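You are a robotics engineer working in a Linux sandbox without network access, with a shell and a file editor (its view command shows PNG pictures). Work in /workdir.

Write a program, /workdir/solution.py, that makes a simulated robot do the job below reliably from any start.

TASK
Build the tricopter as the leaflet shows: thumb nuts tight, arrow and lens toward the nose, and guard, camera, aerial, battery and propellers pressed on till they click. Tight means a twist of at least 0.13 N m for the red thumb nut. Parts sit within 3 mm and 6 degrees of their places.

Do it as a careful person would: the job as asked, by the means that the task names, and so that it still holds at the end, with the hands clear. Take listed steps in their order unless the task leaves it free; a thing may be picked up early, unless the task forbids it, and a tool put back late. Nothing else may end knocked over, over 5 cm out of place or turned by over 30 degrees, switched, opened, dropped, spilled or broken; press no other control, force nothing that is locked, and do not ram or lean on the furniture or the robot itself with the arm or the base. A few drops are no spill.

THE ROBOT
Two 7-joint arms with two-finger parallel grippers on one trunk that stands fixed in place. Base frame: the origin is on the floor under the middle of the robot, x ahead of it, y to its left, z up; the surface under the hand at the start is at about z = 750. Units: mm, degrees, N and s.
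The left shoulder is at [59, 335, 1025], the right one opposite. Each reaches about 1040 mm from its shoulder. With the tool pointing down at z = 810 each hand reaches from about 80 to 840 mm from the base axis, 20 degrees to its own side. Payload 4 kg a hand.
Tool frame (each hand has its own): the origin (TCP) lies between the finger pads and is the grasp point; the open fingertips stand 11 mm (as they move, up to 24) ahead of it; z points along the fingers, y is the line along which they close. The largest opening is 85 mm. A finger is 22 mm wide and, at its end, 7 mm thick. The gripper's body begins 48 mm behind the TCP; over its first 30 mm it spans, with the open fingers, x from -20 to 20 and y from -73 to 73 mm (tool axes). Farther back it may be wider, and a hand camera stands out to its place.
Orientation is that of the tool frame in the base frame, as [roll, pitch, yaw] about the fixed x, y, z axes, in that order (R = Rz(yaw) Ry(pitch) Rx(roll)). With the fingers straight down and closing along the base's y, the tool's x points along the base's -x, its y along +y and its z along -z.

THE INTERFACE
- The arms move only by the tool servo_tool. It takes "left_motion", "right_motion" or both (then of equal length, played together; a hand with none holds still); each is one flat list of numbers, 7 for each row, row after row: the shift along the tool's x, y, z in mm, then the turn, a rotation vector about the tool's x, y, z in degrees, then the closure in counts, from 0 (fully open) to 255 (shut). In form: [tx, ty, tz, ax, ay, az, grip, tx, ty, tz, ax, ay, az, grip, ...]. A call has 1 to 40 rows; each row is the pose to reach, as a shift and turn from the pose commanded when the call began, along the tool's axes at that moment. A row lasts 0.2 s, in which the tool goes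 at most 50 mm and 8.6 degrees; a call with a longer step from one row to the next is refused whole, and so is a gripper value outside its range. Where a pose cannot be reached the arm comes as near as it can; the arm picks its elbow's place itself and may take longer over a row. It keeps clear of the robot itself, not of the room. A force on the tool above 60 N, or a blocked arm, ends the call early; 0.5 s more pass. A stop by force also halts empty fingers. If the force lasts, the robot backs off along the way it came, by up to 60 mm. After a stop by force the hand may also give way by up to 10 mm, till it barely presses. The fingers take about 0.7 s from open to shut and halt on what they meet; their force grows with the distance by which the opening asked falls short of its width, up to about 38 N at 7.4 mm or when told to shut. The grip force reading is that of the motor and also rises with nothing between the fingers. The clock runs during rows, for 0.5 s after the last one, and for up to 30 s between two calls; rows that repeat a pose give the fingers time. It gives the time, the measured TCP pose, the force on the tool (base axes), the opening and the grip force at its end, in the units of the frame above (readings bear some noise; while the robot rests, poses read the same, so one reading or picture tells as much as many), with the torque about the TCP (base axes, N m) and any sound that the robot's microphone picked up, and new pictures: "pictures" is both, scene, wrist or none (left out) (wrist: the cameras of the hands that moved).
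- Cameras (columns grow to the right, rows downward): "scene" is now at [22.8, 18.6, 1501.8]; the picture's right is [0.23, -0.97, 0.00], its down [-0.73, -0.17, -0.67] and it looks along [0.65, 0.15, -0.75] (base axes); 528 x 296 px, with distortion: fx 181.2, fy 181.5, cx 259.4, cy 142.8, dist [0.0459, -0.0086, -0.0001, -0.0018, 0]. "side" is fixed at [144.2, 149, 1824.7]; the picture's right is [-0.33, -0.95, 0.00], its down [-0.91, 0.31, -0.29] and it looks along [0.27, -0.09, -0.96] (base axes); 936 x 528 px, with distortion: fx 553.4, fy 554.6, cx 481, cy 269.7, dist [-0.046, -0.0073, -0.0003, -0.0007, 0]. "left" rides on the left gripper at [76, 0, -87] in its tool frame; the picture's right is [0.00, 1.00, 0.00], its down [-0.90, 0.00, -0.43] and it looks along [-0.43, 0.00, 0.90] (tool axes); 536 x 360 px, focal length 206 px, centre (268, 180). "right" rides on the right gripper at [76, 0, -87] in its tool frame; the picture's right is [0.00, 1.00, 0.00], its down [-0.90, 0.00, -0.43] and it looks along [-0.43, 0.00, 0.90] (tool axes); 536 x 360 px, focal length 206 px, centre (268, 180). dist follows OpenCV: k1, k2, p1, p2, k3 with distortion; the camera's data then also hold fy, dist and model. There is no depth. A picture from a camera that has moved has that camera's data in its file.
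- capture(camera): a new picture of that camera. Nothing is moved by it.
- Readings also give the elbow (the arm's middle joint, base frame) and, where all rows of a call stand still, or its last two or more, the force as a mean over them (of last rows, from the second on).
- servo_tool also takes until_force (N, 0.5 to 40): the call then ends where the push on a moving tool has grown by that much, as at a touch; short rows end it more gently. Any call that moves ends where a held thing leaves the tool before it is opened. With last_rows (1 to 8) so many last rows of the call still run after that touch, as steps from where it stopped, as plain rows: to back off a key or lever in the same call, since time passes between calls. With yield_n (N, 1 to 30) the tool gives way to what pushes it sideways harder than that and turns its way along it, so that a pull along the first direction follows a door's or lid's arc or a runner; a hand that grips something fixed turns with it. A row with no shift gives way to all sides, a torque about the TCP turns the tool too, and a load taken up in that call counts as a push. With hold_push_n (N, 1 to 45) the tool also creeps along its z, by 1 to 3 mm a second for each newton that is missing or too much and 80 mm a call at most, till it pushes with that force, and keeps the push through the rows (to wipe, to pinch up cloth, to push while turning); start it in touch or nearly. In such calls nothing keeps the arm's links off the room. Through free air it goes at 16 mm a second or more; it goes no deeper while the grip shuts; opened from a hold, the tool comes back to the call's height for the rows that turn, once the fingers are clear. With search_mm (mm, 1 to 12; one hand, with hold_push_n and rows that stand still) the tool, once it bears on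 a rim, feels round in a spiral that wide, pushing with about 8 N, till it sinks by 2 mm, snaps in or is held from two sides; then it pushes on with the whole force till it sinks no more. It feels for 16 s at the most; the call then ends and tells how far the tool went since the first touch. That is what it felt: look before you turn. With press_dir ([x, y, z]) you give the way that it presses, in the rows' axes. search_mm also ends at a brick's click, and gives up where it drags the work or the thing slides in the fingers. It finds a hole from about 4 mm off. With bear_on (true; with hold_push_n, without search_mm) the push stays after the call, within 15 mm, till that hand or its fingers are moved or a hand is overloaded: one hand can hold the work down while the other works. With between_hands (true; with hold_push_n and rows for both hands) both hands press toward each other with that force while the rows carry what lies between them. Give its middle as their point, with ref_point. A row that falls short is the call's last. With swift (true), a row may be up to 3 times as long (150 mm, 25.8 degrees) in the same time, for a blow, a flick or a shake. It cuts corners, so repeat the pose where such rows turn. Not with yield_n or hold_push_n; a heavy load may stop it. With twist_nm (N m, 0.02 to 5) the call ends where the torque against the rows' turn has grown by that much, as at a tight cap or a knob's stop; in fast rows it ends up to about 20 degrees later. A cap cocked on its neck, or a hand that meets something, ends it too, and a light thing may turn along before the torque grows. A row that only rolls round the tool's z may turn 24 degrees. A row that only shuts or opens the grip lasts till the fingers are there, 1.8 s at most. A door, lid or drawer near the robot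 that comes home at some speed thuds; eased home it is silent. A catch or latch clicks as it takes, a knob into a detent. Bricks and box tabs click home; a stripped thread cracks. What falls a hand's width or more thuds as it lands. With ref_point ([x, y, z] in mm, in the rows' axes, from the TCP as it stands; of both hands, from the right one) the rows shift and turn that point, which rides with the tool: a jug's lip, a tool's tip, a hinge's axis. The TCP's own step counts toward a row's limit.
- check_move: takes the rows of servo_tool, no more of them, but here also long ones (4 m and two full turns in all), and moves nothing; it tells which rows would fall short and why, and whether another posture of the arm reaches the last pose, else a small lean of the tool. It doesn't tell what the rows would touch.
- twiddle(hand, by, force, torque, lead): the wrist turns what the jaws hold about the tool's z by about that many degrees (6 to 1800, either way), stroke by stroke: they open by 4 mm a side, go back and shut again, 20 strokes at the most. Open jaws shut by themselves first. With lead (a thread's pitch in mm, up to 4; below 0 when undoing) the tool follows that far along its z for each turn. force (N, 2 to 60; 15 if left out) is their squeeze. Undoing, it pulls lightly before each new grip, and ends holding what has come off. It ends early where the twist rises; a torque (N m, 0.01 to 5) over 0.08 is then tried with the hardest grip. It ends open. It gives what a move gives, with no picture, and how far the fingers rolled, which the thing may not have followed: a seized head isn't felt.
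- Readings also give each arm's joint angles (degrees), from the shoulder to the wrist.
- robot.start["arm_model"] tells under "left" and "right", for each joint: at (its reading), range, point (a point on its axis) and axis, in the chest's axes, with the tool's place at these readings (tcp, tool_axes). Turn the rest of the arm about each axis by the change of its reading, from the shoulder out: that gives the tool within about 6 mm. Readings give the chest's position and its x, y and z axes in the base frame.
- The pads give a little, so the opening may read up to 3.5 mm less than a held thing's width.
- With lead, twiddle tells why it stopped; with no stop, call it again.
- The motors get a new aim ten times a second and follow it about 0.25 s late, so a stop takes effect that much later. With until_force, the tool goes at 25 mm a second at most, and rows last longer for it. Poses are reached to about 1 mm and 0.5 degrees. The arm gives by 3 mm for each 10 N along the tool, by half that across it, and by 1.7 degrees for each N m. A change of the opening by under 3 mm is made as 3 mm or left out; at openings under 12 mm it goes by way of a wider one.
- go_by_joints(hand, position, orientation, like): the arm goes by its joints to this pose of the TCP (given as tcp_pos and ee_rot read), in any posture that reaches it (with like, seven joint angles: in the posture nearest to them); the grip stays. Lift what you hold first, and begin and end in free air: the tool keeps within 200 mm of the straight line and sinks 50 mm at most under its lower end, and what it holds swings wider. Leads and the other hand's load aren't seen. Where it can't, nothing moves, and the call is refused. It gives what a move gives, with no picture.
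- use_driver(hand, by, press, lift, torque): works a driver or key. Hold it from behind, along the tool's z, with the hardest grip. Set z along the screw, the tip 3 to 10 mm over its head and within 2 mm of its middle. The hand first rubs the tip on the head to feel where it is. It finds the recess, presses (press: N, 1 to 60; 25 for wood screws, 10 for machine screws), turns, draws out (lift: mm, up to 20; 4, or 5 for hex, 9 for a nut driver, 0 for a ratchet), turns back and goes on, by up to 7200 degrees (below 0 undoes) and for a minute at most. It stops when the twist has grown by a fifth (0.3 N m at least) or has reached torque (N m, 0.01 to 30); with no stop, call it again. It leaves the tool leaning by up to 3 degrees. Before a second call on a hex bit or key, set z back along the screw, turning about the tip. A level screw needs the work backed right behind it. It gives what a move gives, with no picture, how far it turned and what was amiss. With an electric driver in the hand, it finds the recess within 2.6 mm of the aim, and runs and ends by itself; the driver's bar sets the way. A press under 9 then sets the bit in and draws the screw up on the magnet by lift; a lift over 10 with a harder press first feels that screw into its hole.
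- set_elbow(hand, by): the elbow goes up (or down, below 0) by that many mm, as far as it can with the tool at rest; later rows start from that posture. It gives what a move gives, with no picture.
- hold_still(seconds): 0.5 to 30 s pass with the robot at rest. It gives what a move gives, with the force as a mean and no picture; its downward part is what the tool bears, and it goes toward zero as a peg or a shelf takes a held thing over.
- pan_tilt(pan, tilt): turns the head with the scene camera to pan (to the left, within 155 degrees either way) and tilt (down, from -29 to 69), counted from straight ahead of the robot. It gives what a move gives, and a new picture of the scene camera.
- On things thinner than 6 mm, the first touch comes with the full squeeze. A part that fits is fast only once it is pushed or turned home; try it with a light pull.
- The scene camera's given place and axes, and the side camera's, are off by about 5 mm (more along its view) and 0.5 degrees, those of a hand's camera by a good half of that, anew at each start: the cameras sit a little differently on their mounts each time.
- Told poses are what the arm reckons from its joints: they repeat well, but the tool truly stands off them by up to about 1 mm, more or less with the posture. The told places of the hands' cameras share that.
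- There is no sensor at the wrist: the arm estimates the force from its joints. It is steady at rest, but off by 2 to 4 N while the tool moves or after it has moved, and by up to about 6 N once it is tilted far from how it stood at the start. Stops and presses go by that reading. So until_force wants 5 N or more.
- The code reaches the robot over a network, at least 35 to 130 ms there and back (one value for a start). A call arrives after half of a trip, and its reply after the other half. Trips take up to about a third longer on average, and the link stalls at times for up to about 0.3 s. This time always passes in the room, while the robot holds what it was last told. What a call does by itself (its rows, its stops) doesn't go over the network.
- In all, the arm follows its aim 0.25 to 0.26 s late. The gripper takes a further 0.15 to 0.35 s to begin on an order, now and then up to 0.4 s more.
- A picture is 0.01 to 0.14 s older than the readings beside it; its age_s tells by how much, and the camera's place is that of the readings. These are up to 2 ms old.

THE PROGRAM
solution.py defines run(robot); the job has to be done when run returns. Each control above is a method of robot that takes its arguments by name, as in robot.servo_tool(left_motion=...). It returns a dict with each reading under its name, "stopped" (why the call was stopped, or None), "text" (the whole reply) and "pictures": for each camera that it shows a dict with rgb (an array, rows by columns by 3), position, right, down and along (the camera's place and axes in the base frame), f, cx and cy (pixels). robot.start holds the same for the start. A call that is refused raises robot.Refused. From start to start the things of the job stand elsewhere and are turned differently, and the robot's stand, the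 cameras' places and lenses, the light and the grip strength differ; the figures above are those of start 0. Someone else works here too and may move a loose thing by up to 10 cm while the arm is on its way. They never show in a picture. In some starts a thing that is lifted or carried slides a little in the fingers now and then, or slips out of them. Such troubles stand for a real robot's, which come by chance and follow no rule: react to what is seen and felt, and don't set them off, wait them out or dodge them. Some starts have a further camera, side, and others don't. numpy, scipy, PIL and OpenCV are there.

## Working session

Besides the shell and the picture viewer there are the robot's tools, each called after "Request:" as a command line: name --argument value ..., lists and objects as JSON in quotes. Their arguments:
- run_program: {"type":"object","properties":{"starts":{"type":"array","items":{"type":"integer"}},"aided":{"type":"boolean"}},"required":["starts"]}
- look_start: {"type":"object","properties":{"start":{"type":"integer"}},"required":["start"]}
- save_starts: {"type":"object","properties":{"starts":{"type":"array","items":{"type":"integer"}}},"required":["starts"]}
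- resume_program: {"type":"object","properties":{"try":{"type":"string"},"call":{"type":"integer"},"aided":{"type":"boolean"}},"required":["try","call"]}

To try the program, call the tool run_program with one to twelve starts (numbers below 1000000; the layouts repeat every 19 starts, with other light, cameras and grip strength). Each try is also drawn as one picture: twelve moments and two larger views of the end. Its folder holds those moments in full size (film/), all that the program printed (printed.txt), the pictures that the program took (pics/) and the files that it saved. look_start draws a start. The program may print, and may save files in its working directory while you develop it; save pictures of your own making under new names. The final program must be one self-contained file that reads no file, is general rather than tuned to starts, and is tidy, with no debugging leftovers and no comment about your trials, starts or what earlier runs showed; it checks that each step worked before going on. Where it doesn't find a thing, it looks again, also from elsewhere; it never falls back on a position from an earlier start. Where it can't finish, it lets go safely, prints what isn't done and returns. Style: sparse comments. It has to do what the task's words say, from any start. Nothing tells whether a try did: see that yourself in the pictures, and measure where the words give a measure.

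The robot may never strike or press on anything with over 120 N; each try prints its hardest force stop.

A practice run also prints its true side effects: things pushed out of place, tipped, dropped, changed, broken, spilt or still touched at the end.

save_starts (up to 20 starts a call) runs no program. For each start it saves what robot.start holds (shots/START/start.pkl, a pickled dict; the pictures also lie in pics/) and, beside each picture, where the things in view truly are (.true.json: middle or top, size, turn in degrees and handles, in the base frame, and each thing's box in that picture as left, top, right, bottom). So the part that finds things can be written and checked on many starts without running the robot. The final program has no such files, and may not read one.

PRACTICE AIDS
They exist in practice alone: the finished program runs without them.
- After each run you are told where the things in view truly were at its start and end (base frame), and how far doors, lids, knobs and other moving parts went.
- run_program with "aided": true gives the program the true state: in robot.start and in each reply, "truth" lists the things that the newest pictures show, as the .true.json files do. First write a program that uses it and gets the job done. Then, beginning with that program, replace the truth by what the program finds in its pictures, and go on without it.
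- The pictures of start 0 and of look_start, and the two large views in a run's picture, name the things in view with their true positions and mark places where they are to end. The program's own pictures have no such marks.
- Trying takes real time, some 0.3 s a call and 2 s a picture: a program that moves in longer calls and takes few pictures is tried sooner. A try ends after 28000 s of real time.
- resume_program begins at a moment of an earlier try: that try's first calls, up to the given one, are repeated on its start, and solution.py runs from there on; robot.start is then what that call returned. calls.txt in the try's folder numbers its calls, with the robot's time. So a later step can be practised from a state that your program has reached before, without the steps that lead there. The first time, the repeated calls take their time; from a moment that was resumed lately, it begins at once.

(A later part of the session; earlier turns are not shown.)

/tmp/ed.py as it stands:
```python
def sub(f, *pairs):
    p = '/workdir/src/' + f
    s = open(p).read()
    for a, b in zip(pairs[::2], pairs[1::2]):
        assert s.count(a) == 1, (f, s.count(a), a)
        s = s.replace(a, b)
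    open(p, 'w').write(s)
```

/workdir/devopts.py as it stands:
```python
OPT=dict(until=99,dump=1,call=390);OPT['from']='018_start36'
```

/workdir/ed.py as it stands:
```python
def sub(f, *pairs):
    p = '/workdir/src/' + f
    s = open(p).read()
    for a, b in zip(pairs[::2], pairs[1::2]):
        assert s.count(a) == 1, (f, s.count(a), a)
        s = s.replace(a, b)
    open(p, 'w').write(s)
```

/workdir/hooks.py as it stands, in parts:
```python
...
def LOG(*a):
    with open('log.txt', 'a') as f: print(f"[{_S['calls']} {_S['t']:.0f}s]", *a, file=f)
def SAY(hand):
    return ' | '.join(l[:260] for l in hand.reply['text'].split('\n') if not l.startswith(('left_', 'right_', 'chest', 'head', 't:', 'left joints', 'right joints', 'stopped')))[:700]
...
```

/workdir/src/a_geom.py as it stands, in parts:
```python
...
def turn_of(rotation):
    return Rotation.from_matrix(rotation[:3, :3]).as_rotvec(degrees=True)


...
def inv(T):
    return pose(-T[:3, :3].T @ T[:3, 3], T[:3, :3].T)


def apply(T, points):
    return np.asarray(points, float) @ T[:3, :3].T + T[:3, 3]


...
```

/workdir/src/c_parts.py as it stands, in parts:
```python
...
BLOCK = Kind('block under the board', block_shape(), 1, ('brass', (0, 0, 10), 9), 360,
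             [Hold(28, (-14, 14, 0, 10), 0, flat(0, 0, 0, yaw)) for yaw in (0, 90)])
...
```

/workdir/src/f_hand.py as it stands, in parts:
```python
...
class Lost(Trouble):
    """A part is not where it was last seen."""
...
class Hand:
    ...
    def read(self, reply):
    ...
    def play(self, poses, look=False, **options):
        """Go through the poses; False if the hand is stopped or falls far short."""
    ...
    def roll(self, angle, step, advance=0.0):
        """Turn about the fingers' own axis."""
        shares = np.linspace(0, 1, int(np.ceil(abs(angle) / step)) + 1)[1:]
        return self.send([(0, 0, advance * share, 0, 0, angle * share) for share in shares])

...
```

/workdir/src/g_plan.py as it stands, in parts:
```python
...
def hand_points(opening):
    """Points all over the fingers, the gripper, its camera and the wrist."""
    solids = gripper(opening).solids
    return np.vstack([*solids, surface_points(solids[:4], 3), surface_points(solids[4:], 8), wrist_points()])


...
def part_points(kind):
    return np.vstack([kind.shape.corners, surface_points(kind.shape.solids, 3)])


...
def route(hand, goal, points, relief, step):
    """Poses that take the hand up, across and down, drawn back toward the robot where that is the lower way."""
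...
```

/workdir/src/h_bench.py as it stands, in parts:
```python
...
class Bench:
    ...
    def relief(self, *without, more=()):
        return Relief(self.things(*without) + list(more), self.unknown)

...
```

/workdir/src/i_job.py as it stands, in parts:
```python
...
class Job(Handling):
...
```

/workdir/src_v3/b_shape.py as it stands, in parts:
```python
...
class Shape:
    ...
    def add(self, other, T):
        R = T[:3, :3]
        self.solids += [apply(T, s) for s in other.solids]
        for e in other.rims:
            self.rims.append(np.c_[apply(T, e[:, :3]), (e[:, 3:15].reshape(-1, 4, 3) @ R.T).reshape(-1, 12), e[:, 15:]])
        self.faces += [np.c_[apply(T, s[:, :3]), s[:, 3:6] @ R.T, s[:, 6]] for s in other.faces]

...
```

```bash
cd /workdir && python - <<'E'
from ed import sub
sub('f_hand.py', "shares = np.linspace(0, 1, int(np.ceil(abs(angle) / step)) + 1)[1:]", "shares = np.linspace(0, 1, max(1, int(np.ceil(abs(angle) / step))) + 1)[1:]")
E
cat > exp.py <<'E'

_D = dict(done=set(), rng=None)
_cross = Job.cross
def cross(self, hand, goal, look=False):
    part = hand.load
    if _D['rng'] is None: _D['rng'] = np.random.default_rng(int(abs(self.robot.start['left_tcp_pos'][0]) * 10 + abs(self.robot.start['right_tcp_pos'][1]) * 1000))
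    key = part and (part.kind.name, sum(bool(p.seat) for p in self.parts))
    if part and part.kind is not BLOCK and key not in _D['done']:
        _D['done'].add(key)
        if _D['rng'].random() < OPT['p'] / (1 if part.kind.count == 1 else 1.6):
            points = np.r_[hand_points(round(hand.opening)), apply(hand.held, part_points(part.kind))]
            poses = route(hand, goal, points, self.relief(part), 25) + [goal] * 3
            k = int(_D['rng'].integers(3, len(poses) - 3))
            hand.play(poses[:k][:-6]) if k > 7 else None
            rest = poses[max(0, k - 6) if k > 7 else 0:k + 4]
            gaps = [inv(hand.T) @ T for T in rest]
            n = len(rest) - 4
            wide = float(np.clip(255 * (1 - (hand.opening + 12) / 85), 0, 255))
            motion = [float(v) for i, g in enumerate(gaps) for v in (*g[:3, 3], *turn_of(g), hand.grip if i < n else wide)]
            hand.read(self.robot.servo_tool(**{hand.name + '_motion': motion}, pictures='none'))
            hand.grip = wide
            LOG('INJECTED DROP', part.kind.name, k, len(poses), 'at', part.T[:3, 3], 'in frame', apply(inv(self.frame), part.T[:3, 3]), SAY(hand))
            hand.load = None
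            raise Lost(f'the {part.kind.name} was dropped on purpose', part)
    _cross(self, hand, goal, look)
Job.cross = cross
E
echo "OPT=dict(until=99,dump=0,limit=7000,p=0.8)" > devopts.py; ./build.sh exp
```

```text
2118 solution.py
```

Request:
run_program --starts '[0,2,4,6,8,10,12,14]' --aided true

```text
start 0: the program ran to its end; ended at 2500 s after 704 calls; force stops 0; side effects: none; picture: runs/020_start0/film.png
truly, at the start (base frame, mm): motor arm middle [356.0, 235.0, 768.0], turned -105.0 degrees; motor arm middle [316.0, 100.0, 768.0], turned -91.0 degrees; motor arm middle [457.0, 322.0, 768.0], turned 100.0 degrees; clamp plate middle [564.0, 321.0, 756.0], turned -72.0 degrees; damper sleeve middle [560.0, 167.0, 756.0], turned 154.0 degrees; damper sleeve middle [425.0, -70.0, 756.0], turned 84.0 degrees; damper sleeve middle [512.0, 135.0, 756.0], turned 149.0 degrees; damper sleeve middle [587.0, -145.0, 756.0], turned -114.0 degrees; flight board middle [640.0, -195.0, 764.0], turned -69.0 degrees; red thumb nut middle [509.0, 191.0, 757.0], turned 151.0 degrees; red thumb nut middle [499.0, -108.0, 757.0], turned -54.0 degrees; red thumb nut middle [404.0, 143.0, 757.0], turned -135.0 degrees; board guard middle [562.0, -91.0, 760.0], turned -70.0 degrees; small camera middle [781.0, -267.0, 760.0], turned 31.0 degrees; flight battery middle [434.0, -194.0, 759.0], turned -80.0 degrees; stub aerial middle [417.0, -249.0, 756.0], turned -68.0 degrees
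truly, at the end (base frame, mm): motor arm middle [436.0, 30.0, 769.0], turned 180.0 degrees; motor arm middle [501.0, -35.0, 768.0], turned -90.0 degrees; motor arm middle [500.0, 95.0, 768.0], turned 91.0 degrees; clamp plate middle [493.0, 30.0, 768.0], turned -90.0 degrees; damper sleeve middle [543.0, 46.0, 760.0], turned -18.0 degrees; damper sleeve middle [575.0, 46.0, 760.0], turned 49.0 degrees; damper sleeve middle [575.0, 14.0, 760.0], turned -98.0 degrees; flight board middle [559.0, 30.0, 770.0], turned -90.0 degrees; red thumb nut middle [501.0, 67.0, 773.0], turned 87.0 degrees; red thumb nut middle [464.0, 30.0, 773.0], turned 30.0 degrees; red thumb nut middle [501.0, -7.0, 773.0], turned 66.0 degrees; board guard middle [559.0, 30.0, 780.0], turned -90.0 degrees; small camera middle [781.0, -267.0, 760.0], turned 31.0 degrees; flight battery middle [434.0, -194.0, 759.0], turned -80.0 degrees; stub aerial middle [417.0, -249.0, 756.0], turned -68.0 degrees; green propeller middle [538.0, -264.0, 757.0], turned -177.0 degrees
the motor arm is not where it was
the sleeve was dropped on purpose
the motor arm slipped
the motor arm was dropped on purpose
the clamp plate was dropped on purpose
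the thumb nut was dropped on purpose
the thumb nut was dropped on purpose
the thumb nut was left to settle
the thumb nut was left to settle
the sleeve was dropped on purpose
no way to take the sleeve
the sleeve was left to settle
the sleeve was dropped on purpose
the sleeve was dropped on purpose
the board was dropped on purpose
the guard was dropped on purpose
the guard is not where it was
the guard is not where it was
the guard is not where it was
the guard is not where it was
not done: guard, aerial, camera, battery, left propeller, right propeller, tail propeller

start 2: the program ran to its end; ended at 824 s after 164 calls; force stops 0; side effects: none; picture: runs/020_start2/film.png
truly, at the start (base frame, mm): motor arm middle [547.0, 185.0, 768.0], turned 173.0 degrees; motor arm middle [487.0, 314.0, 768.0], turned -73.0 degrees; motor arm middle [413.0, 197.0, 768.0], turned -18.0 degrees; clamp plate middle [607.0, 363.0, 756.0], turned 180.0 degrees; damper sleeve middle [457.0, 8.0, 756.0], turned 167.0 degrees; damper sleeve middle [711.0, -124.0, 756.0], turned 140.0 degrees; damper sleeve middle [602.0, 268.0, 756.0], turned -66.0 degrees; damper sleeve middle [719.0, -196.0, 756.0], turned 25.0 degrees; flight board middle [651.0, -85.0, 764.0], turned -110.0 degrees; red thumb nut middle [418.0, 318.0, 757.0], turned -101.0 degrees; red thumb nut middle [681.0, 259.0, 757.0], turned -113.0 degrees; red thumb nut middle [694.0, 356.0, 757.0], turned 141.0 degrees; board guard middle [649.0, -208.0, 760.0], turned 176.0 degrees; small camera middle [808.0, -249.0, 760.0], turned 123.0 degrees; flight battery middle [564.0, -129.0, 759.0], turned -79.0 degrees; stub aerial middle [636.0, -11.0, 756.0], turned 82.0 degrees
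truly, at the end (base frame, mm): motor arm middle [552.0, 145.0, 768.0], turned 90.0 degrees; motor arm middle [552.0, 15.0, 768.0], turned -90.0 degrees; motor arm middle [487.0, 79.0, 768.0], turned -180.0 degrees; clamp plate middle [526.0, 84.0, 775.0], turned -94.0 degrees; damper sleeve middle [457.0, 8.0, 756.0], turned 167.0 degrees; damper sleeve middle [711.0, -124.0, 756.0], turned 140.0 degrees; damper sleeve middle [602.0, 268.0, 756.0], turned -66.0 degrees; damper sleeve middle [719.0, -196.0, 756.0], turned 25.0 degrees; flight board middle [651.0, -85.0, 764.0], turned -110.0 degrees; red thumb nut middle [418.0, 318.0, 757.0], turned -101.0 degrees; red thumb nut middle [681.0, 259.0, 757.0], turned -113.0 degrees; red thumb nut middle [694.0, 356.0, 757.0], turned 141.0 degrees; board guard middle [649.0, -208.0, 760.0], turned 176.0 degrees; small camera middle [808.0, -249.0, 760.0], turned 123.0 degrees; flight battery middle [564.0, -129.0, 759.0], turned -79.0 degrees; stub aerial middle [636.0, -11.0, 756.0], turned 82.0 degrees
the motor arm was dropped on purpose
the propeller was dropped on purpose
the motor arm was dropped on purpose
the clamp plate was dropped on purpose
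no clamp plate in sight
no clamp plate in sight
no clamp plate in sight
no clamp plate in sight
not done: clamp plate, left thumb nut, right thumb nut, tail thumb nut, sleeve 1, sleeve 2, sleeve 3, sleeve 4, board, guard, aerial, camera, battery, left propeller, right propeller, tail propeller

start 4: the program ran to its end; ended at 2153 s after 616 calls; force stops 0; side effects: none; picture: runs/020_start4/film.png
truly, at the start (base frame, mm): motor arm middle [534.0, 236.0, 768.0], turned 91.0 degrees; motor arm middle [412.0, 89.0, 768.0], turned 52.0 degrees; motor arm middle [422.0, 258.0, 768.0], turned 163.0 degrees; clamp plate middle [636.0, 370.0, 756.0], turned 67.0 degrees; damper sleeve middle [662.0, -262.0, 756.0], turned -105.0 degrees; damper sleeve middle [637.0, 155.0, 756.0], turned 67.0 degrees; damper sleeve middle [743.0, -214.0, 756.0], turned 144.0 degrees; damper sleeve middle [698.0, 179.0, 756.0], turned -129.0 degrees; flight board middle [745.0, -94.0, 764.0], turned -103.0 degrees; red thumb nut middle [403.0, 382.0, 757.0], turned 139.0 degrees; red thumb nut middle [493.0, 406.0, 757.0], turned 171.0 degrees; red thumb nut middle [627.0, 245.0, 757.0], turned -118.0 degrees; board guard middle [515.0, -47.0, 760.0], turned -24.0 degrees; small camera middle [699.0, -30.0, 760.0], turned -104.0 degrees; flight battery middle [428.0, -39.0, 759.0], turned 72.0 degrees; stub aerial middle [698.0, -188.0, 756.0], turned 91.0 degrees
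truly, at the end (base frame, mm): motor arm middle [550.0, 145.0, 768.0], turned 90.0 degrees; motor arm middle [485.0, 79.0, 768.0], turned -179.0 degrees; motor arm middle [551.0, 14.0, 768.0], turned -89.0 degrees; clamp plate middle [543.0, 80.0, 768.0], turned -90.0 degrees; damper sleeve middle [593.0, 64.0, 760.0], turned -180.0 degrees; damper sleeve middle [625.0, 63.0, 760.0], turned 51.0 degrees; damper sleeve middle [625.0, 96.0, 760.0], turned 158.0 degrees; damper sleeve middle [593.0, 96.0, 760.0], turned 106.0 degrees; flight board middle [609.0, 80.0, 770.0], turned -90.0 degrees; red thumb nut middle [551.0, 117.0, 773.0], turned 69.0 degrees; red thumb nut middle [514.0, 80.0, 773.0], turned 82.0 degrees; red thumb nut middle [551.0, 43.0, 773.0], turned -175.0 degrees; board guard middle [609.0, 80.0, 780.0], turned 0.0 degrees; small camera middle [699.0, -30.0, 760.0], turned -104.0 degrees; flight battery middle [428.0, -39.0, 759.0], turned 72.0 degrees; stub aerial middle [698.0, -188.0, 756.0], turned 91.0 degrees
the guard was dropped on purpose
the motor arm was dropped on purpose
the thumb nut was dropped on purpose
the thumb nut was dropped on purpose
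the thumb nut was dropped on purpose
the sleeve was dropped on purpose
the sleeve was dropped on purpose
no way to take the sleeve
the sleeve was left to settle
the board was dropped on purpose
the guard was dropped on purpose
the guard is not where it was
the guard is not where it was
the guard is not where it was
the guard is not where it was
not done: guard, aerial, camera, battery, left propeller, right propeller, tail propeller

start 6: the program ran to its end; ended at 1959 s after 608 calls; force stops 0; side effects: none; picture: runs/020_start6/film.png
truly, at the start (base frame, mm): motor arm middle [405.0, 236.0, 768.0], turned -114.0 degrees; motor arm middle [479.0, 265.0, 768.0], turned -92.0 degrees; motor arm middle [607.0, 134.0, 768.0], turned 97.0 degrees; clamp plate middle [682.0, 262.0, 756.0], turned -169.0 degrees; damper sleeve middle [458.0, -295.0, 756.0], turned 56.0 degrees; damper sleeve middle [506.0, -169.0, 756.0], turned 99.0 degrees; damper sleeve middle [360.0, -91.0, 756.0], turned 98.0 degrees; damper sleeve middle [582.0, -302.0, 756.0], turned 6.0 degrees; flight board middle [673.0, -159.0, 764.0], turned -51.0 degrees; red thumb nut middle [543.0, 111.0, 757.0], turned 178.0 degrees; red thumb nut middle [418.0, 88.0, 757.0], turned 126.0 degrees; red thumb nut middle [694.0, 109.0, 757.0], turned -135.0 degrees; board guard middle [539.0, -234.0, 760.0], turned 58.0 degrees; small camera middle [442.0, -68.0, 760.0], turned -16.0 degrees; flight battery middle [729.0, -23.0, 759.0], turned -179.0 degrees; stub aerial middle [392.0, -176.0, 756.0], turned -71.0 degrees
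truly, at the end (base frame, mm): motor arm middle [486.0, -20.0, 768.0], turned -180.0 degrees; motor arm middle [551.0, 45.0, 768.0], turned 90.0 degrees; motor arm middle [551.0, -85.0, 768.0], turned -89.0 degrees; clamp plate middle [543.0, -20.0, 768.0], turned -90.0 degrees; damper sleeve middle [592.0, -4.0, 760.0], turned -38.0 degrees; damper sleeve middle [625.0, -4.0, 760.0], turned 113.0 degrees; damper sleeve middle [592.0, -36.0, 760.0], turned 69.0 degrees; damper sleeve middle [625.0, -36.0, 760.0], turned 69.0 degrees; flight board middle [608.0, -20.0, 770.0], turned -90.0 degrees; red thumb nut middle [551.0, 17.0, 773.0], turned 132.0 degrees; red thumb nut middle [514.0, -20.0, 773.0], turned 63.0 degrees; red thumb nut middle [551.0, -57.0, 773.0], turned 148.0 degrees; board guard middle [516.0, -114.0, 760.0], turned -11.0 degrees; small camera middle [442.0, -68.0, 760.0], turned -16.0 degrees; flight battery middle [729.0, -23.0, 759.0], turned -179.0 degrees; stub aerial middle [392.0, -176.0, 756.0], turned -71.0 degrees
the motor arm was dropped on purpose
the clamp plate was dropped on purpose
the thumb nut was dropped on purpose
the thumb nut was dropped on purpose
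the sleeve was dropped on purpose
the sleeve was dropped on purpose
no way to take the sleeve
no way to take the sleeve
the board was dropped on purpose
the guard was dropped on purpose
no way to take the guard
no way to take the guard
no way to take the guard
no way to take the guard
not done: guard, aerial, camera, battery, left propeller, right propeller, tail propeller

start 8: the program ran to its end; ended at 581 s after 131 calls; force stops 0; side effects: tc arm is still touched; picture: runs/020_start8/film.png
truly, at the start (base frame, mm): motor arm middle [540.0, 209.0, 768.0], turned 159.0 degrees; motor arm middle [527.0, 320.0, 768.0], turned 60.0 degrees; motor arm middle [371.0, 126.0, 768.0], turned -81.0 degrees; clamp plate middle [832.0, 325.0, 756.0], turned 47.0 degrees; damper sleeve middle [617.0, -42.0, 756.0], turned 7.0 degrees; damper sleeve middle [400.0, -139.0, 756.0], turned -151.0 degrees; damper sleeve middle [610.0, -147.0, 756.0], turned 51.0 degrees; damper sleeve middle [687.0, -56.0, 756.0], turned -51.0 degrees; flight board middle [719.0, -118.0, 764.0], turned -68.0 degrees; red thumb nut middle [631.0, 217.0, 757.0], turned 124.0 degrees; red thumb nut middle [449.0, 218.0, 757.0], turned -39.0 degrees; red thumb nut middle [717.0, 78.0, 757.0], turned 155.0 degrees; board guard middle [528.0, -169.0, 760.0], turned -138.0 degrees; small camera middle [444.0, 99.0, 760.0], turned 108.0 degrees; flight battery middle [626.0, -252.0, 759.0], turned -103.0 degrees; stub aerial middle [460.0, -71.0, 756.0], turned 116.0 degrees
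truly, at the end (base frame, mm): motor arm middle [551.0, 145.0, 768.0], turned 91.0 degrees; motor arm middle [552.0, 14.0, 768.0], turned -90.0 degrees; motor arm middle [490.0, 256.0, 797.0], turned 179.0 degrees; clamp plate middle [832.0, 325.0, 756.0], turned 47.0 degrees; damper sleeve middle [617.0, -42.0, 756.0], turned 7.0 degrees; damper sleeve middle [400.0, -139.0, 756.0], turned -151.0 degrees; damper sleeve middle [610.0, -147.0, 756.0], turned 51.0 degrees; damper sleeve middle [687.0, -56.0, 756.0], turned -51.0 degrees; flight board middle [719.0, -118.0, 764.0], turned -68.0 degrees; red thumb nut middle [631.0, 217.0, 757.0], turned 124.0 degrees; red thumb nut middle [449.0, 218.0, 757.0], turned -39.0 degrees; red thumb nut middle [717.0, 78.0, 757.0], turned 155.0 degrees; board guard middle [528.0, -169.0, 760.0], turned -138.0 degrees; small camera middle [395.0, -64.0, 760.0], turned -69.0 degrees; flight battery middle [626.0, -252.0, 759.0], turned -103.0 degrees; stub aerial middle [460.0, -71.0, 756.0], turned 116.0 degrees
the left motor arm slipped
the motor arm was dropped on purpose
the motor arm slid in the fingers
the motor arm slid in the fingers
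the motor arm slipped
the motor arm slid in the fingers
the camera was dropped on purpose
the motor arm slid in the fingers
the right hand fell short on its way (None)
the right hand fell short on its way (None)
the right hand fell short on its way (None)
the right hand fell short on its way (None)
not done: tail motor arm, clamp plate, left thumb nut, right thumb nut, tail thumb nut, sleeve 1, sleeve 2, sleeve 3, sleeve 4, board, guard, aerial, camera, battery, left propeller, right propeller, tail propeller

start 10: the program ran to its end; ended at 2266 s after 631 calls; force stops 0; side effects: none; picture: runs/020_start10/film.png
truly, at the start (base frame, mm): motor arm middle [358.0, 211.0, 768.0], turned 35.0 degrees; motor arm middle [344.0, 20.0, 768.0], turned 100.0 degrees; motor arm middle [503.0, 184.0, 768.0], turned -149.0 degrees; clamp plate middle [646.0, 278.0, 756.0], turned 177.0 degrees; damper sleeve middle [341.0, -227.0, 756.0], turned -4.0 degrees; damper sleeve middle [384.0, -175.0, 756.0], turned 90.0 degrees; damper sleeve middle [329.0, -151.0, 756.0], turned 103.0 degrees; damper sleeve middle [659.0, 103.0, 756.0], turned -135.0 degrees; flight board middle [622.0, -162.0, 764.0], turned -116.0 degrees; red thumb nut middle [458.0, 282.0, 757.0], turned 67.0 degrees; red thumb nut middle [700.0, 104.0, 757.0], turned 6.0 degrees; red thumb nut middle [367.0, -100.0, 757.0], turned -12.0 degrees; board guard middle [674.0, 23.0, 760.0], turned -106.0 degrees; small camera middle [477.0, -259.0, 760.0], turned 72.0 degrees; flight battery middle [451.0, -164.0, 759.0], turned 151.0 degrees; stub aerial middle [506.0, -152.0, 756.0], turned 85.0 degrees
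truly, at the end (base frame, mm): motor arm middle [501.0, -85.0, 768.0], turned -91.0 degrees; motor arm middle [501.0, 46.0, 768.0], turned 90.0 degrees; motor arm middle [436.0, -20.0, 768.0], turned -180.0 degrees; clamp plate middle [493.0, -19.0, 768.0], turned -90.0 degrees; damper sleeve middle [341.0, -227.0, 756.0], turned -4.0 degrees; damper sleeve middle [384.0, -175.0, 756.0], turned 90.0 degrees; damper sleeve middle [594.0, -154.0, 758.0], turned -28.0 degrees; damper sleeve middle [575.0, -4.0, 760.0], turned 94.0 degrees; flight board middle [622.0, -162.0, 764.0], turned -116.0 degrees; red thumb nut middle [464.0, -19.0, 773.0], turned -25.0 degrees; red thumb nut middle [501.0, 17.0, 773.0], turned -60.0 degrees; red thumb nut middle [501.0, -57.0, 773.0], turned -41.0 degrees; board guard middle [674.0, 23.0, 760.0], turned -106.0 degrees; small camera middle [477.0, -259.0, 760.0], turned 72.0 degrees; flight battery middle [451.0, -164.0, 759.0], turned 151.0 degrees; stub aerial middle [464.0, -65.0, 762.0], turned 127.0 degrees
the motor arm is not where it was
the motor arm was dropped on purpose
the aerial was dropped on purpose
the motor arm was dropped on purpose
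the clamp plate was dropped on purpose
the thumb nut was dropped on purpose
the sleeve was dropped on purpose
no way to take the sleeve
no way to take the sleeve
no way to take the sleeve
the sleeve was left to settle
the sleeve was dropped on purpose
the sleeve was left to settle
the sleeve was left to settle
no way to take the sleeve
no way to take the sleeve
no way to take the sleeve
no way to take the sleeve
not done: sleeve 1, sleeve 2, sleeve 4, board, guard, aerial, camera, battery, left propeller, right propeller, tail propeller

start 12: the program ran to its end; ended at 387 s after 92 calls; force stops 0; side effects: none; picture: runs/020_start12/film.png
truly, at the start (base frame, mm): motor arm middle [380.0, 254.0, 768.0], turned 77.0 degrees; motor arm middle [579.0, 212.0, 768.0], turned -88.0 degrees; motor arm middle [670.0, 172.0, 768.0], turned 116.0 degrees; clamp plate middle [491.0, 191.0, 756.0], turned 98.0 degrees; damper sleeve middle [625.0, -135.0, 756.0], turned 158.0 degrees; damper sleeve middle [609.0, 103.0, 756.0], turned -2.0 degrees; damper sleeve middle [427.0, -58.0, 756.0], turned 37.0 degrees; damper sleeve middle [460.0, 75.0, 756.0], turned 3.0 degrees; flight board middle [572.0, -181.0, 764.0], turned -123.0 degrees; red thumb nut middle [544.0, 306.0, 757.0], turned -121.0 degrees; red thumb nut middle [672.0, 260.0, 757.0], turned 84.0 degrees; red thumb nut middle [455.0, 294.0, 757.0], turned -17.0 degrees; board guard middle [588.0, -297.0, 760.0], turned 62.0 degrees; small camera middle [702.0, -60.0, 760.0], turned -4.0 degrees; flight battery middle [476.0, -247.0, 759.0], turned 85.0 degrees; stub aerial middle [612.0, -63.0, 756.0], turned 55.0 degrees
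truly, at the end (base frame, mm): motor arm middle [486.0, 31.0, 768.0], turned 180.0 degrees; motor arm middle [550.0, -35.0, 768.0], turned -92.0 degrees; motor arm middle [551.0, 95.0, 768.0], turned 90.0 degrees; clamp plate middle [543.0, 30.0, 768.0], turned -90.0 degrees; damper sleeve middle [625.0, -135.0, 756.0], turned 158.0 degrees; damper sleeve middle [609.0, 103.0, 756.0], turned -2.0 degrees; damper sleeve middle [427.0, -58.0, 756.0], turned 37.0 degrees; damper sleeve middle [460.0, 75.0, 756.0], turned 3.0 degrees; flight board middle [572.0, -181.0, 764.0], turned -123.0 degrees; red thumb nut middle [489.0, 306.0, 757.0], turned -122.0 degrees; red thumb nut middle [672.0, 260.0, 757.0], turned 84.0 degrees; red thumb nut middle [455.0, 294.0, 757.0], turned -17.0 degrees; board guard middle [588.0, -297.0, 760.0], turned 62.0 degrees; small camera middle [702.0, -60.0, 760.0], turned -4.0 degrees; flight battery middle [476.0, -247.0, 759.0], turned 85.0 degrees; stub aerial middle [612.0, -63.0, 756.0], turned 55.0 degrees
the clamp plate was dropped on purpose
not done: left thumb nut, right thumb nut, tail thumb nut, sleeve 1, sleeve 2, sleeve 3, sleeve 4, board, guard, aerial, camera, battery, left propeller, right propeller, tail propeller
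^^^^
  File "solution.py", line 2030, in cross
    hand.read(self.robot.servo_tool(**{hand.name + '_motion': motion}, pictures='none'))
              ~~~~~~~~~~~~~~~~~~~~~^^^^^^^^^^^^^^^^^^^^^^^^^^^^^^^^^^^^^^^^^^^^^^^^^^^^
  File "solution.py", line 2100, in call
    out = getattr(s.r, n)(**kw); _S['calls'] += 1; _S['t'] = out.get('t', _S['t'])
    return self._answer()
           ~~~~~~~~~~~~^^
Refused: row 1 steps farther than a row can; nothing moved

start 14: the program ran to its end; ended at 1507 s after 489 calls; force stops 0; side effects: none; picture: runs/020_start14/film.png
truly, at the start (base frame, mm): motor arm middle [571.0, 104.0, 768.0], turned -17.0 degrees; motor arm middle [471.0, 14.0, 768.0], turned -176.0 degrees; motor arm middle [455.0, 235.0, 768.0], turned -22.0 degrees; clamp plate middle [611.0, 213.0, 756.0], turned 176.0 degrees; damper sleeve middle [565.0, 37.0, 756.0], turned 142.0 degrees; damper sleeve middle [746.0, -106.0, 756.0], turned 147.0 degrees; damper sleeve middle [694.0, 90.0, 756.0], turned -114.0 degrees; damper sleeve middle [786.0, -306.0, 756.0], turned 86.0 degrees; flight board middle [672.0, -215.0, 764.0], turned -91.0 degrees; red thumb nut middle [614.0, -172.0, 757.0], turned -155.0 degrees; red thumb nut middle [762.0, 221.0, 757.0], turned 122.0 degrees; red thumb nut middle [424.0, 122.0, 757.0], turned 158.0 degrees; board guard middle [617.0, -393.0, 760.0], turned 121.0 degrees; small camera middle [453.0, -153.0, 760.0], turned 17.0 degrees; flight battery middle [731.0, 16.0, 759.0], turned -10.0 degrees; stub aerial middle [506.0, -159.0, 756.0], turned -64.0 degrees
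truly, at the end (base frame, mm): motor arm middle [551.0, -4.0, 768.0], turned 90.0 degrees; motor arm middle [551.0, -135.0, 768.0], turned -90.0 degrees; motor arm middle [486.0, -70.0, 768.0], turned -180.0 degrees; clamp plate middle [543.0, -70.0, 768.0], turned -90.0 degrees; damper sleeve middle [593.0, -44.0, 760.0], turned -142.0 degrees; damper sleeve middle [746.0, -106.0, 756.0], turned 147.0 degrees; damper sleeve middle [694.0, 90.0, 756.0], turned -114.0 degrees; damper sleeve middle [786.0, -306.0, 756.0], turned 86.0 degrees; flight board middle [672.0, -215.0, 764.0], turned -91.0 degrees; red thumb nut middle [514.0, -70.0, 773.0], turned -119.0 degrees; red thumb nut middle [551.0, -107.0, 773.0], turned 31.0 degrees; red thumb nut middle [552.0, -33.0, 773.0], turned 94.0 degrees; board guard middle [617.0, -393.0, 760.0], turned 121.0 degrees; small camera middle [453.0, -153.0, 760.0], turned 17.0 degrees; flight battery middle [731.0, 16.0, 759.0], turned -10.0 degrees; stub aerial middle [506.0, -159.0, 756.0], turned -64.0 degrees
the motor arm was dropped on purpose
no way to move the sleeve aside
the thumb nut was dropped on purpose
the thumb nut was left to settle
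the sleeve was dropped on purpose
no way to take the sleeve
no way to take the sleeve
no way to take the sleeve
no way to take the sleeve
not done: sleeve 1, sleeve 2, sleeve 3, sleeve 4, board, guard, aerial, camera, battery, left propeller, right propeller, tail propeller
```

```bash
cd /workdir; for s in 0 4 6; do echo "=== $s"; grep -E "INJECTED|lying|TROUBLE" runs/020_start$s/log.txt | grep -v "on purpose" | sed 's/array(//g; s/\.0\b//g; s/\. / /g; s/\.\]/]/g; s/right joints.*//; s/left joints.*//' | cut -c1-210; done
```

```text
=== 0
[21 118s] TROUBLE Lost the motor arm is not where it was
[26 142s]   lying (0.63, [350.,   5., 768]), 0) fallen (0.19, [360.,  43., 804]), 87) truth [([356, 235, 768], 0, -105), ([349, 6, 768], 0, -93)]
[42 202s] INJECTED DROP sleeve 4 11 at [564.64 115.42 769.86] in frame [62.87 85.1  19.64] 
[46 219s]   lying (0.91, [556., 118., 756]), 0) fallen (0.91, [556., 118., 756]), 1) truth [([560, 167, 756], 0, 154), ([556, 119, 756], 0, 152), ([512, 135, 756], 0, 149)]
[51 245s] TROUBLE Lost the motor arm slipped
[55 263s]   lying (0.82, [456., 324., 768]), 0) fallen (0.82, [456., 324., 768]), 0) truth [([356, 235, 768], 0, -105), ([456, 324, 768], 0, 99), ([457, 322, 768], 0, 100)]
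[85 370s] INJECTED DROP motor arm 10 18 at [501.58  28.8  784.4 ] in frame [-0.47 -0.98 34.22] 
[89 391s]   lying (0.66, [423.,  63., 769]), 0) fallen (0.84, [423.,  63., 770]), 2) truth [([422, 63, 770], 2, -173), ([501, -35, 768], 0, -89), ([501, 95, 768], 0, 89)]
[119 526s] INJECTED DROP clamp plate 6 24 at [537.15 176.56 799.1 ] in frame [ 35.61 146.66  48.92] 
[123 546s]   lying (0.91, [545., 238., 756]), 0) fallen (0.91, [545., 238., 756]), 0) truth [([544, 238, 756], 0, -77), ([564, 321, 756], 0, -72)]
[226 780s] INJECTED DROP thumb nut 16 25 at [466.13  29.27 792.21] in frame [-35.99  -0.13  42.5 ] 
[230 798s]   lying (0, [466.,  29., 800]), 0) fallen (0.75, [453.,  33., 774]), 69) truth [([502, 67, 773], 0, 87), ([452, 33, 774], 75, 30), ([404, 143, 757], 0, -135), ([509, 191, 757], 0, 151), ([499, -108, 
[332 1018s] INJECTED DROP thumb nut 7 18 at [494.63   3.23 799.71] in frame [ -6.87 -27.18  50.07] 
[336 1036s]   lying (0, [495.,   3., 807]), 0) fallen (0.8, [471.,  84., 764]), 167) truth [([501, 67, 773], 0, 87), ([464, 31, 773], 0, 29), ([470, 84, 763], 180, 118), ([509, 191, 757], 0, 151), ([499, -108, 
[340 1065s]   lying (0, [471.,  84., 764]), 167) fallen (0.8, [470.,  84., 765]), 170) truth [([501, 67, 773], 0, 87), ([464, 31, 773], 0, 29), ([470, 84, 763], 180, 118), ([509, 191, 757], 0, 151), ([499, -108
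[352 1114s] TROUBLE Lost the thumb nut was left to settle
[357 1135s]   lying (0.42, [392.,  99., 757]), 0) fallen (0.95, [388., 101., 761]), 97) truth [([501, 67, 773], 0, 87), ([464, 31, 773], 0, 29), ([389, 100, 762], 90, -125)]
[366 1173s] TROUBLE Lost the thumb nut was left to settle
[370 1191s]   lying (0.86, [614., 135., 756]), 0) fallen (0.88, [614., 135., 756]), 2) truth [([501, 67, 773], 0, 87), ([464, 31, 773], 0, 29), ([613, 135, 757], 0, 121)]
[462 1381s] INJECTED DROP sleeve 5 18 at [528.06   9.93 800.91] in frame [ 26.54 -20.52  51.2 ] 
[466 1398s]   lying (0.46, [471., -47., 756]), 0) fallen (0.92, [469., -48., 755]), 93) truth [([560, 167, 756], 0, 154), ([469, -48, 756], 90, 21), ([556, 119, 756], 0, 152), ([587, -145, 756], 0, -114), ([425
[472 1435s]   lying (0.52, [469., -48., 756]), 0) fallen (0.88, [469., -47., 756]), 94) truth [([469, -48, 756], 90, 21), ([556, 119, 756], 0, 152), ([587, -145, 756], 0, -114)]
[472 1435s] TROUBLE Trouble no way to take the sleeve
[492 1542s]   lying (0.54, [469., -48., 756]), 0) fallen (0.86, [469., -48., 756]), 91) truth [([469, -48, 756], 90, 21), ([556, 119, 756], 0, 152), ([587, -145, 756], 0, -114)]
[502 1581s] TROUBLE Lost the sleeve was left to settle
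[506 1601s]   lying (0.89, [366., -25., 755]), 0) fallen (0.91, [366., -25., 755]), 1) truth [([469, -48, 756], 90, 21), ([366, -25, 756], 0, -63)]
[520 1648s] INJECTED DROP sleeve 6 12 at [575.63  46.07 789.71] in frame [74.33 15.48 39.54] 
[525 1670s]   lying (0, [576.,  46., 796]), 0) fallen (0.91, [578.,  46., 778]), 25) truth [([560, 167, 756], 0, 154), ([578, 46, 779], 26, 128), ([575, 14, 760], 0, -98)]
[550 1742s] INJECTED DROP sleeve 11 15 at [542.56  14.21 788.28] in frame [ 41.36 -16.15  38.46] 
[554 1760s]   lying (0, [543.,  14., 794]), 0) fallen (0.86, [540.,  14., 778]), 41) truth [([539, 14, 779], 41, 147), ([366, -25, 756], 0, -63), ([575, 47, 760], 0, 49), ([575, 14, 760], 0, -98), ([560, 167, 7
[593 1889s] INJECTED DROP board 4 18 at [595.68 -70.67 787.54] in frame [  94.81 -101.18   37.37] 
[597 1908s]   lying (0.53, [ 622., -141.,  754]), 0) fallen (0.5, [ 622., -141.,  754]), 0) truth [([640, -195, 764], 0, -69), ([562, -91, 760], 0, -70), ([621, -142, 754], 0, -75)]
[612 1966s] INJECTED DROP guard 9 13 at [558.74  30.46 788.75] in frame [57.61  0.15 38.84] 
[617 1991s]   lying (0.31, [560.,  19., 760]), 0) fallen (0.22, [559.,  30., 798]), 2) truth [([559, 30, 780], 0, -90)]
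[638 2109s]   lying (0.15, [597., 475., 760]), 0) fallen (0.23, [580., 501., 768]), 17) truth []
[638 2109s] TROUBLE Trouble the guard is not where it was
[659 2233s]   lying (0.2, [634., 474., 760]), 0) fallen (0.31, [606., 474., 784]), 46) truth []
[659 2233s] TROUBLE Trouble the guard is not where it was
[680 2356s]   lying (0.13, [592., 476., 760]), 0) fallen (0.24, [550., 532., 771]), 52) truth []
[680 2356s] TROUBLE Trouble the guard is not where it was
[701 2474s]   lying (0.13, [588., 475., 760]), 0) fallen (0.22, [561., 531., 791]), 99) truth []
[701 2474s] TROUBLE Trouble the guard is not where it was
=== 4
[41 170s] INJECTED DROP guard 3 11 at [ 494.32 -104.5   769.67] in frame [ -57.19 -183.8    19.05] 
[46 192s]   lying (0.84, [503., -77., 759]), 0) fallen (0.86, [503., -77., 758]), 1) truth [([503, -77, 760], 0, -25)]
[54 237s] INJECTED DROP motor arm 10 25 at [547.9  133.54 804.4 ] in frame [-3.37 54.19 53.79] 
[58 260s]   lying (0.37, [493., 125., 769]), 0) fallen (0.76, [494., 124., 777]), 9) truth [([552, 144, 768], 0, 89), ([486, 79, 768], 0, -180), ([494, 124, 776], 9, -149), ([551, 144, 768], 0, 90), ([422, 258,
[95 414s] INJECTED DROP thumb nut 3 17 at [589.68 143.71 784.01] in frame [38.08 64.16 33.88] 
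[99 432s]   lying (0.8, [618., 220., 757]), 0) fallen (0.77, [618., 220., 757]), 1) truth [([618, 220, 757], 0, -114), ([627, 245, 757], 0, -118)]
[202 646s] INJECTED DROP thumb nut 16 22 at [514.21  80.32 784.15] in frame [-37.15   0.85  33.55] 
[206 663s]   lying (0, [514.,  80., 792]), 0) fallen (0.74, [514.,  80., 778]), 3) truth [([514, 80, 778], 0, 123), ([551, 43, 773], 0, -175), ([627, 245, 757], 0, -118)]
[295 842s] INJECTED DROP thumb nut 13 21 at [551.01 116.61 786.55] in frame [-0.34 37.12 35.96] 
[299 860s]   lying (0, [551., 117., 794]), 0) fallen (0.71, [552., 117., 778]), 4) truth [([551, 117, 778], 0, 112), ([514, 80, 773], 0, 81), ([551, 43, 773], 0, -175), ([627, 245, 757], 0, -118)]
[392 1059s] INJECTED DROP sleeve 6 14 at [625.5   62.66 792.76] in frame [ 74.14 -16.84  42.17] 
[396 1077s]   lying (0.77, [645., 116., 756]), 0) fallen (0.74, [645., 116., 755]), 5) truth [([637, 155, 756], 0, 67), ([645, 117, 756], 180, 146), ([698, 179, 756], 0, -129)]
[433 1199s] INJECTED DROP sleeve 4 12 at [593.22  95.28 794.93] in frame [41.8  16.04 44.9 ] 
[438 1222s]   lying (0, [593.,  95., 801]), 0) fallen (0.74, [609., 104., 760]), 96) truth [([592, 63, 760], 0, -180), ([625, 63, 760], 0, 51), ([624, 95, 760], 0, 158), ([609, 104, 760], 90, 114)]
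[438 1222s] TROUBLE Trouble no way to take the sleeve
[459 1338s]   lying (0, [609., 104., 760]), 96) fallen (0.69, [609., 104., 760]), 94) truth [([592, 63, 760], 0, -180), ([625, 63, 760], 0, 51), ([624, 95, 760], 0, 158), ([609, 104, 760], 90, 114)]
[469 1377s] TROUBLE Lost the sleeve was left to settle
[474 1399s]   lying (0.89, [ 537., -152.,  756]), 0) fallen (0.88, [ 537., -152.,  756]), 1) truth [([537, -152, 756], 0, 122)]
[493 1473s] INJECTED DROP board 7 17 at [615.15  69.24 796.07] in frame [ 64.57 -10.06  45.77] 
[498 1497s]   lying (0.5, [654.,  23., 754]), 0) fallen (0.66, [651.,  24., 758]), 11) truth [([651, 25, 758], 11, -96), ([503, -77, 760], 0, -25)]
[525 1599s] INJECTED DROP guard 22 26 at [608.22  79.9  789.22] in frame [57.73 -0.09 39.27] 
[529 1619s]   lying (0.26, [610.,  91., 760]), 0) fallen (0.14, [609.,  80., 797]), 2) truth [([609, 80, 780], 0, 0), ([503, -77, 760], 0, -25)]
[550 1745s]   lying (0.12, [712., 514., 760]), 0) fallen (0.26, [633., 549., 785]), 15) truth []
[550 1745s] TROUBLE Trouble the guard is not where it was
[571 1870s]   lying (0, [691., 518., 760]), 0) fallen (0.21, [688., 516., 783]), 99) truth []
[571 1870s] TROUBLE Trouble the guard is not where it was
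[592 1996s]   lying (0.11, [711., 513., 760]), 0) fallen (0.25, [677., 529., 781]), 88) truth []
[592 1996s] TROUBLE Trouble the guard is not where it was
[613 2122s]   lying (0, [691., 518., 760]), 0) fallen (0.25, [677., 529., 781]), 89) truth []
[613 2122s] TROUBLE Trouble the guard is not where it was
=== 6
[45 186s] INJECTED DROP motor arm 25 31 at [550.41 -20.2  780.54] in frame [-0.21 -0.79 30.53] 
[49 205s]   lying (0.33, [550.,  44., 768]), 0) fallen (0.71, [552.,  43., 781]), 14) truth [([553, 43, 780], 14, 92), ([551, -85, 768], 0, -90), ([607, 134, 768], 0, 97)]
[95 365s] INJECTED DROP clamp plate 5 24 at [628.03 137.52 795.39] in frame [ 77.51 157.56  45.09] 
[99 384s]   lying (0.82, [646., 193., 756]), 0) fallen (0.83, [646., 193., 756]), 0) truth [([647, 193, 756], 0, -152), ([682, 262, 756], 0, -169)]
[205 620s] INJECTED DROP thumb nut 5 19 at [606.94   6.78 789.4 ] in frame [56.67 26.5  39.03] 
[209 638s]   lying (0.74, [650.,  58., 757]), 0) fallen (0.73, [650.,  58., 757]), 3) truth [([551, 17, 773], 0, 132), ([651, 58, 757], 0, -154), ([543, 111, 757], 0, 178), ([694, 109, 757], 0, -135)]
[301 825s] INJECTED DROP thumb nut 10 14 at [514.29 -19.49 783.76] in frame [-35.85  -0.21  33.7 ] 
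[306 847s]   lying (0, [514., -19., 791]), 0) fallen (0.84, [514., -19., 778]), 3) truth [([551, 17, 773], 0, 132), ([514, -19, 778], 0, 105), ([551, -57, 773], 0, 147)]
[415 1076s] INJECTED DROP sleeve 15 19 at [623.73 -36.53 788.92] in frame [ 73.38 -15.8   38.84] 
[419 1093s]   lying (0, [624., -37., 795]), 0) fallen (0.83, [623., -37., 778]), 22) truth [([506, -169, 756], 0, 99), ([625, -4, 760], 0, 113), ([623, -36, 779], 24, 43)]
[455 1206s] INJECTED DROP sleeve 19 28 at [592.93  -4.32 797.99] in frame [42.49 16.04 47.89] 
[459 1224s]   lying (0, [593.,  -4., 804]), 0) fallen (0.64, [532.,  15., 760]), 13) truth [([625, -4, 760], 0, 113), ([592, -36, 760], 0, 69), ([625, -36, 760], 0, 69), ([533, 15, 760], 180, -56)]
[465 1260s]   lying (0, [532.,  15., 760]), 13) fallen (0.8, [532.,  15., 760]), 1) truth [([533, 15, 760], 180, -56), ([625, -4, 760], 0, 113), ([592, -36, 760], 0, 69), ([625, -36, 760], 0, 69)]
[465 1260s] TROUBLE Trouble no way to take the sleeve
[486 1377s]   lying (0, [532.,  15., 760]), 1) fallen (0.82, [532.,  15., 760]), 2) truth [([533, 15, 760], 180, -56), ([625, -4, 760], 0, 113), ([592, -36, 760], 0, 69), ([625, -36, 760], 0, 69)]
[486 1377s] TROUBLE Trouble no way to take the sleeve
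[507 1493s]   lying (0, [532.,  15., 760]), 2) fallen (0.82, [532.,  15., 760]), 0) truth [([533, 15, 760], 180, -56), ([625, -4, 760], 0, 113), ([592, -36, 760], 0, 69), ([625, -36, 760], 0, 69)]
[536 1594s] INJECTED DROP board 4 15 at [623.22 -50.17 791.21] in frame [ 72.88 -29.74  41.12] 
[540 1612s]   lying (0.62, [ 652., -111.,  754]), 0) fallen (0.55, [ 652., -111.,  754]), 0) truth [([673, -159, 764], 0, -51), ([652, -111, 754], 0, -63)]
[556 1673s] INJECTED DROP guard 11 28 at [521.57 -74.99 799.15] in frame [-29.33 -54.85  48.71] 
[560 1694s]   lying (0.93, [ 516., -114.,  759]), 0) fallen (0.93, [ 516., -114.,  759]), 0) truth [([539, -234, 760], 0, 58), ([516, -114, 760], 0, -11)]
[560 1694s] TROUBLE Trouble no way to take the guard
[576 1770s] TROUBLE Trouble no way to take the guard
[591 1848s] TROUBLE Trouble no way to take the guard
[606 1927s] TROUBLE Trouble no way to take the guard
```

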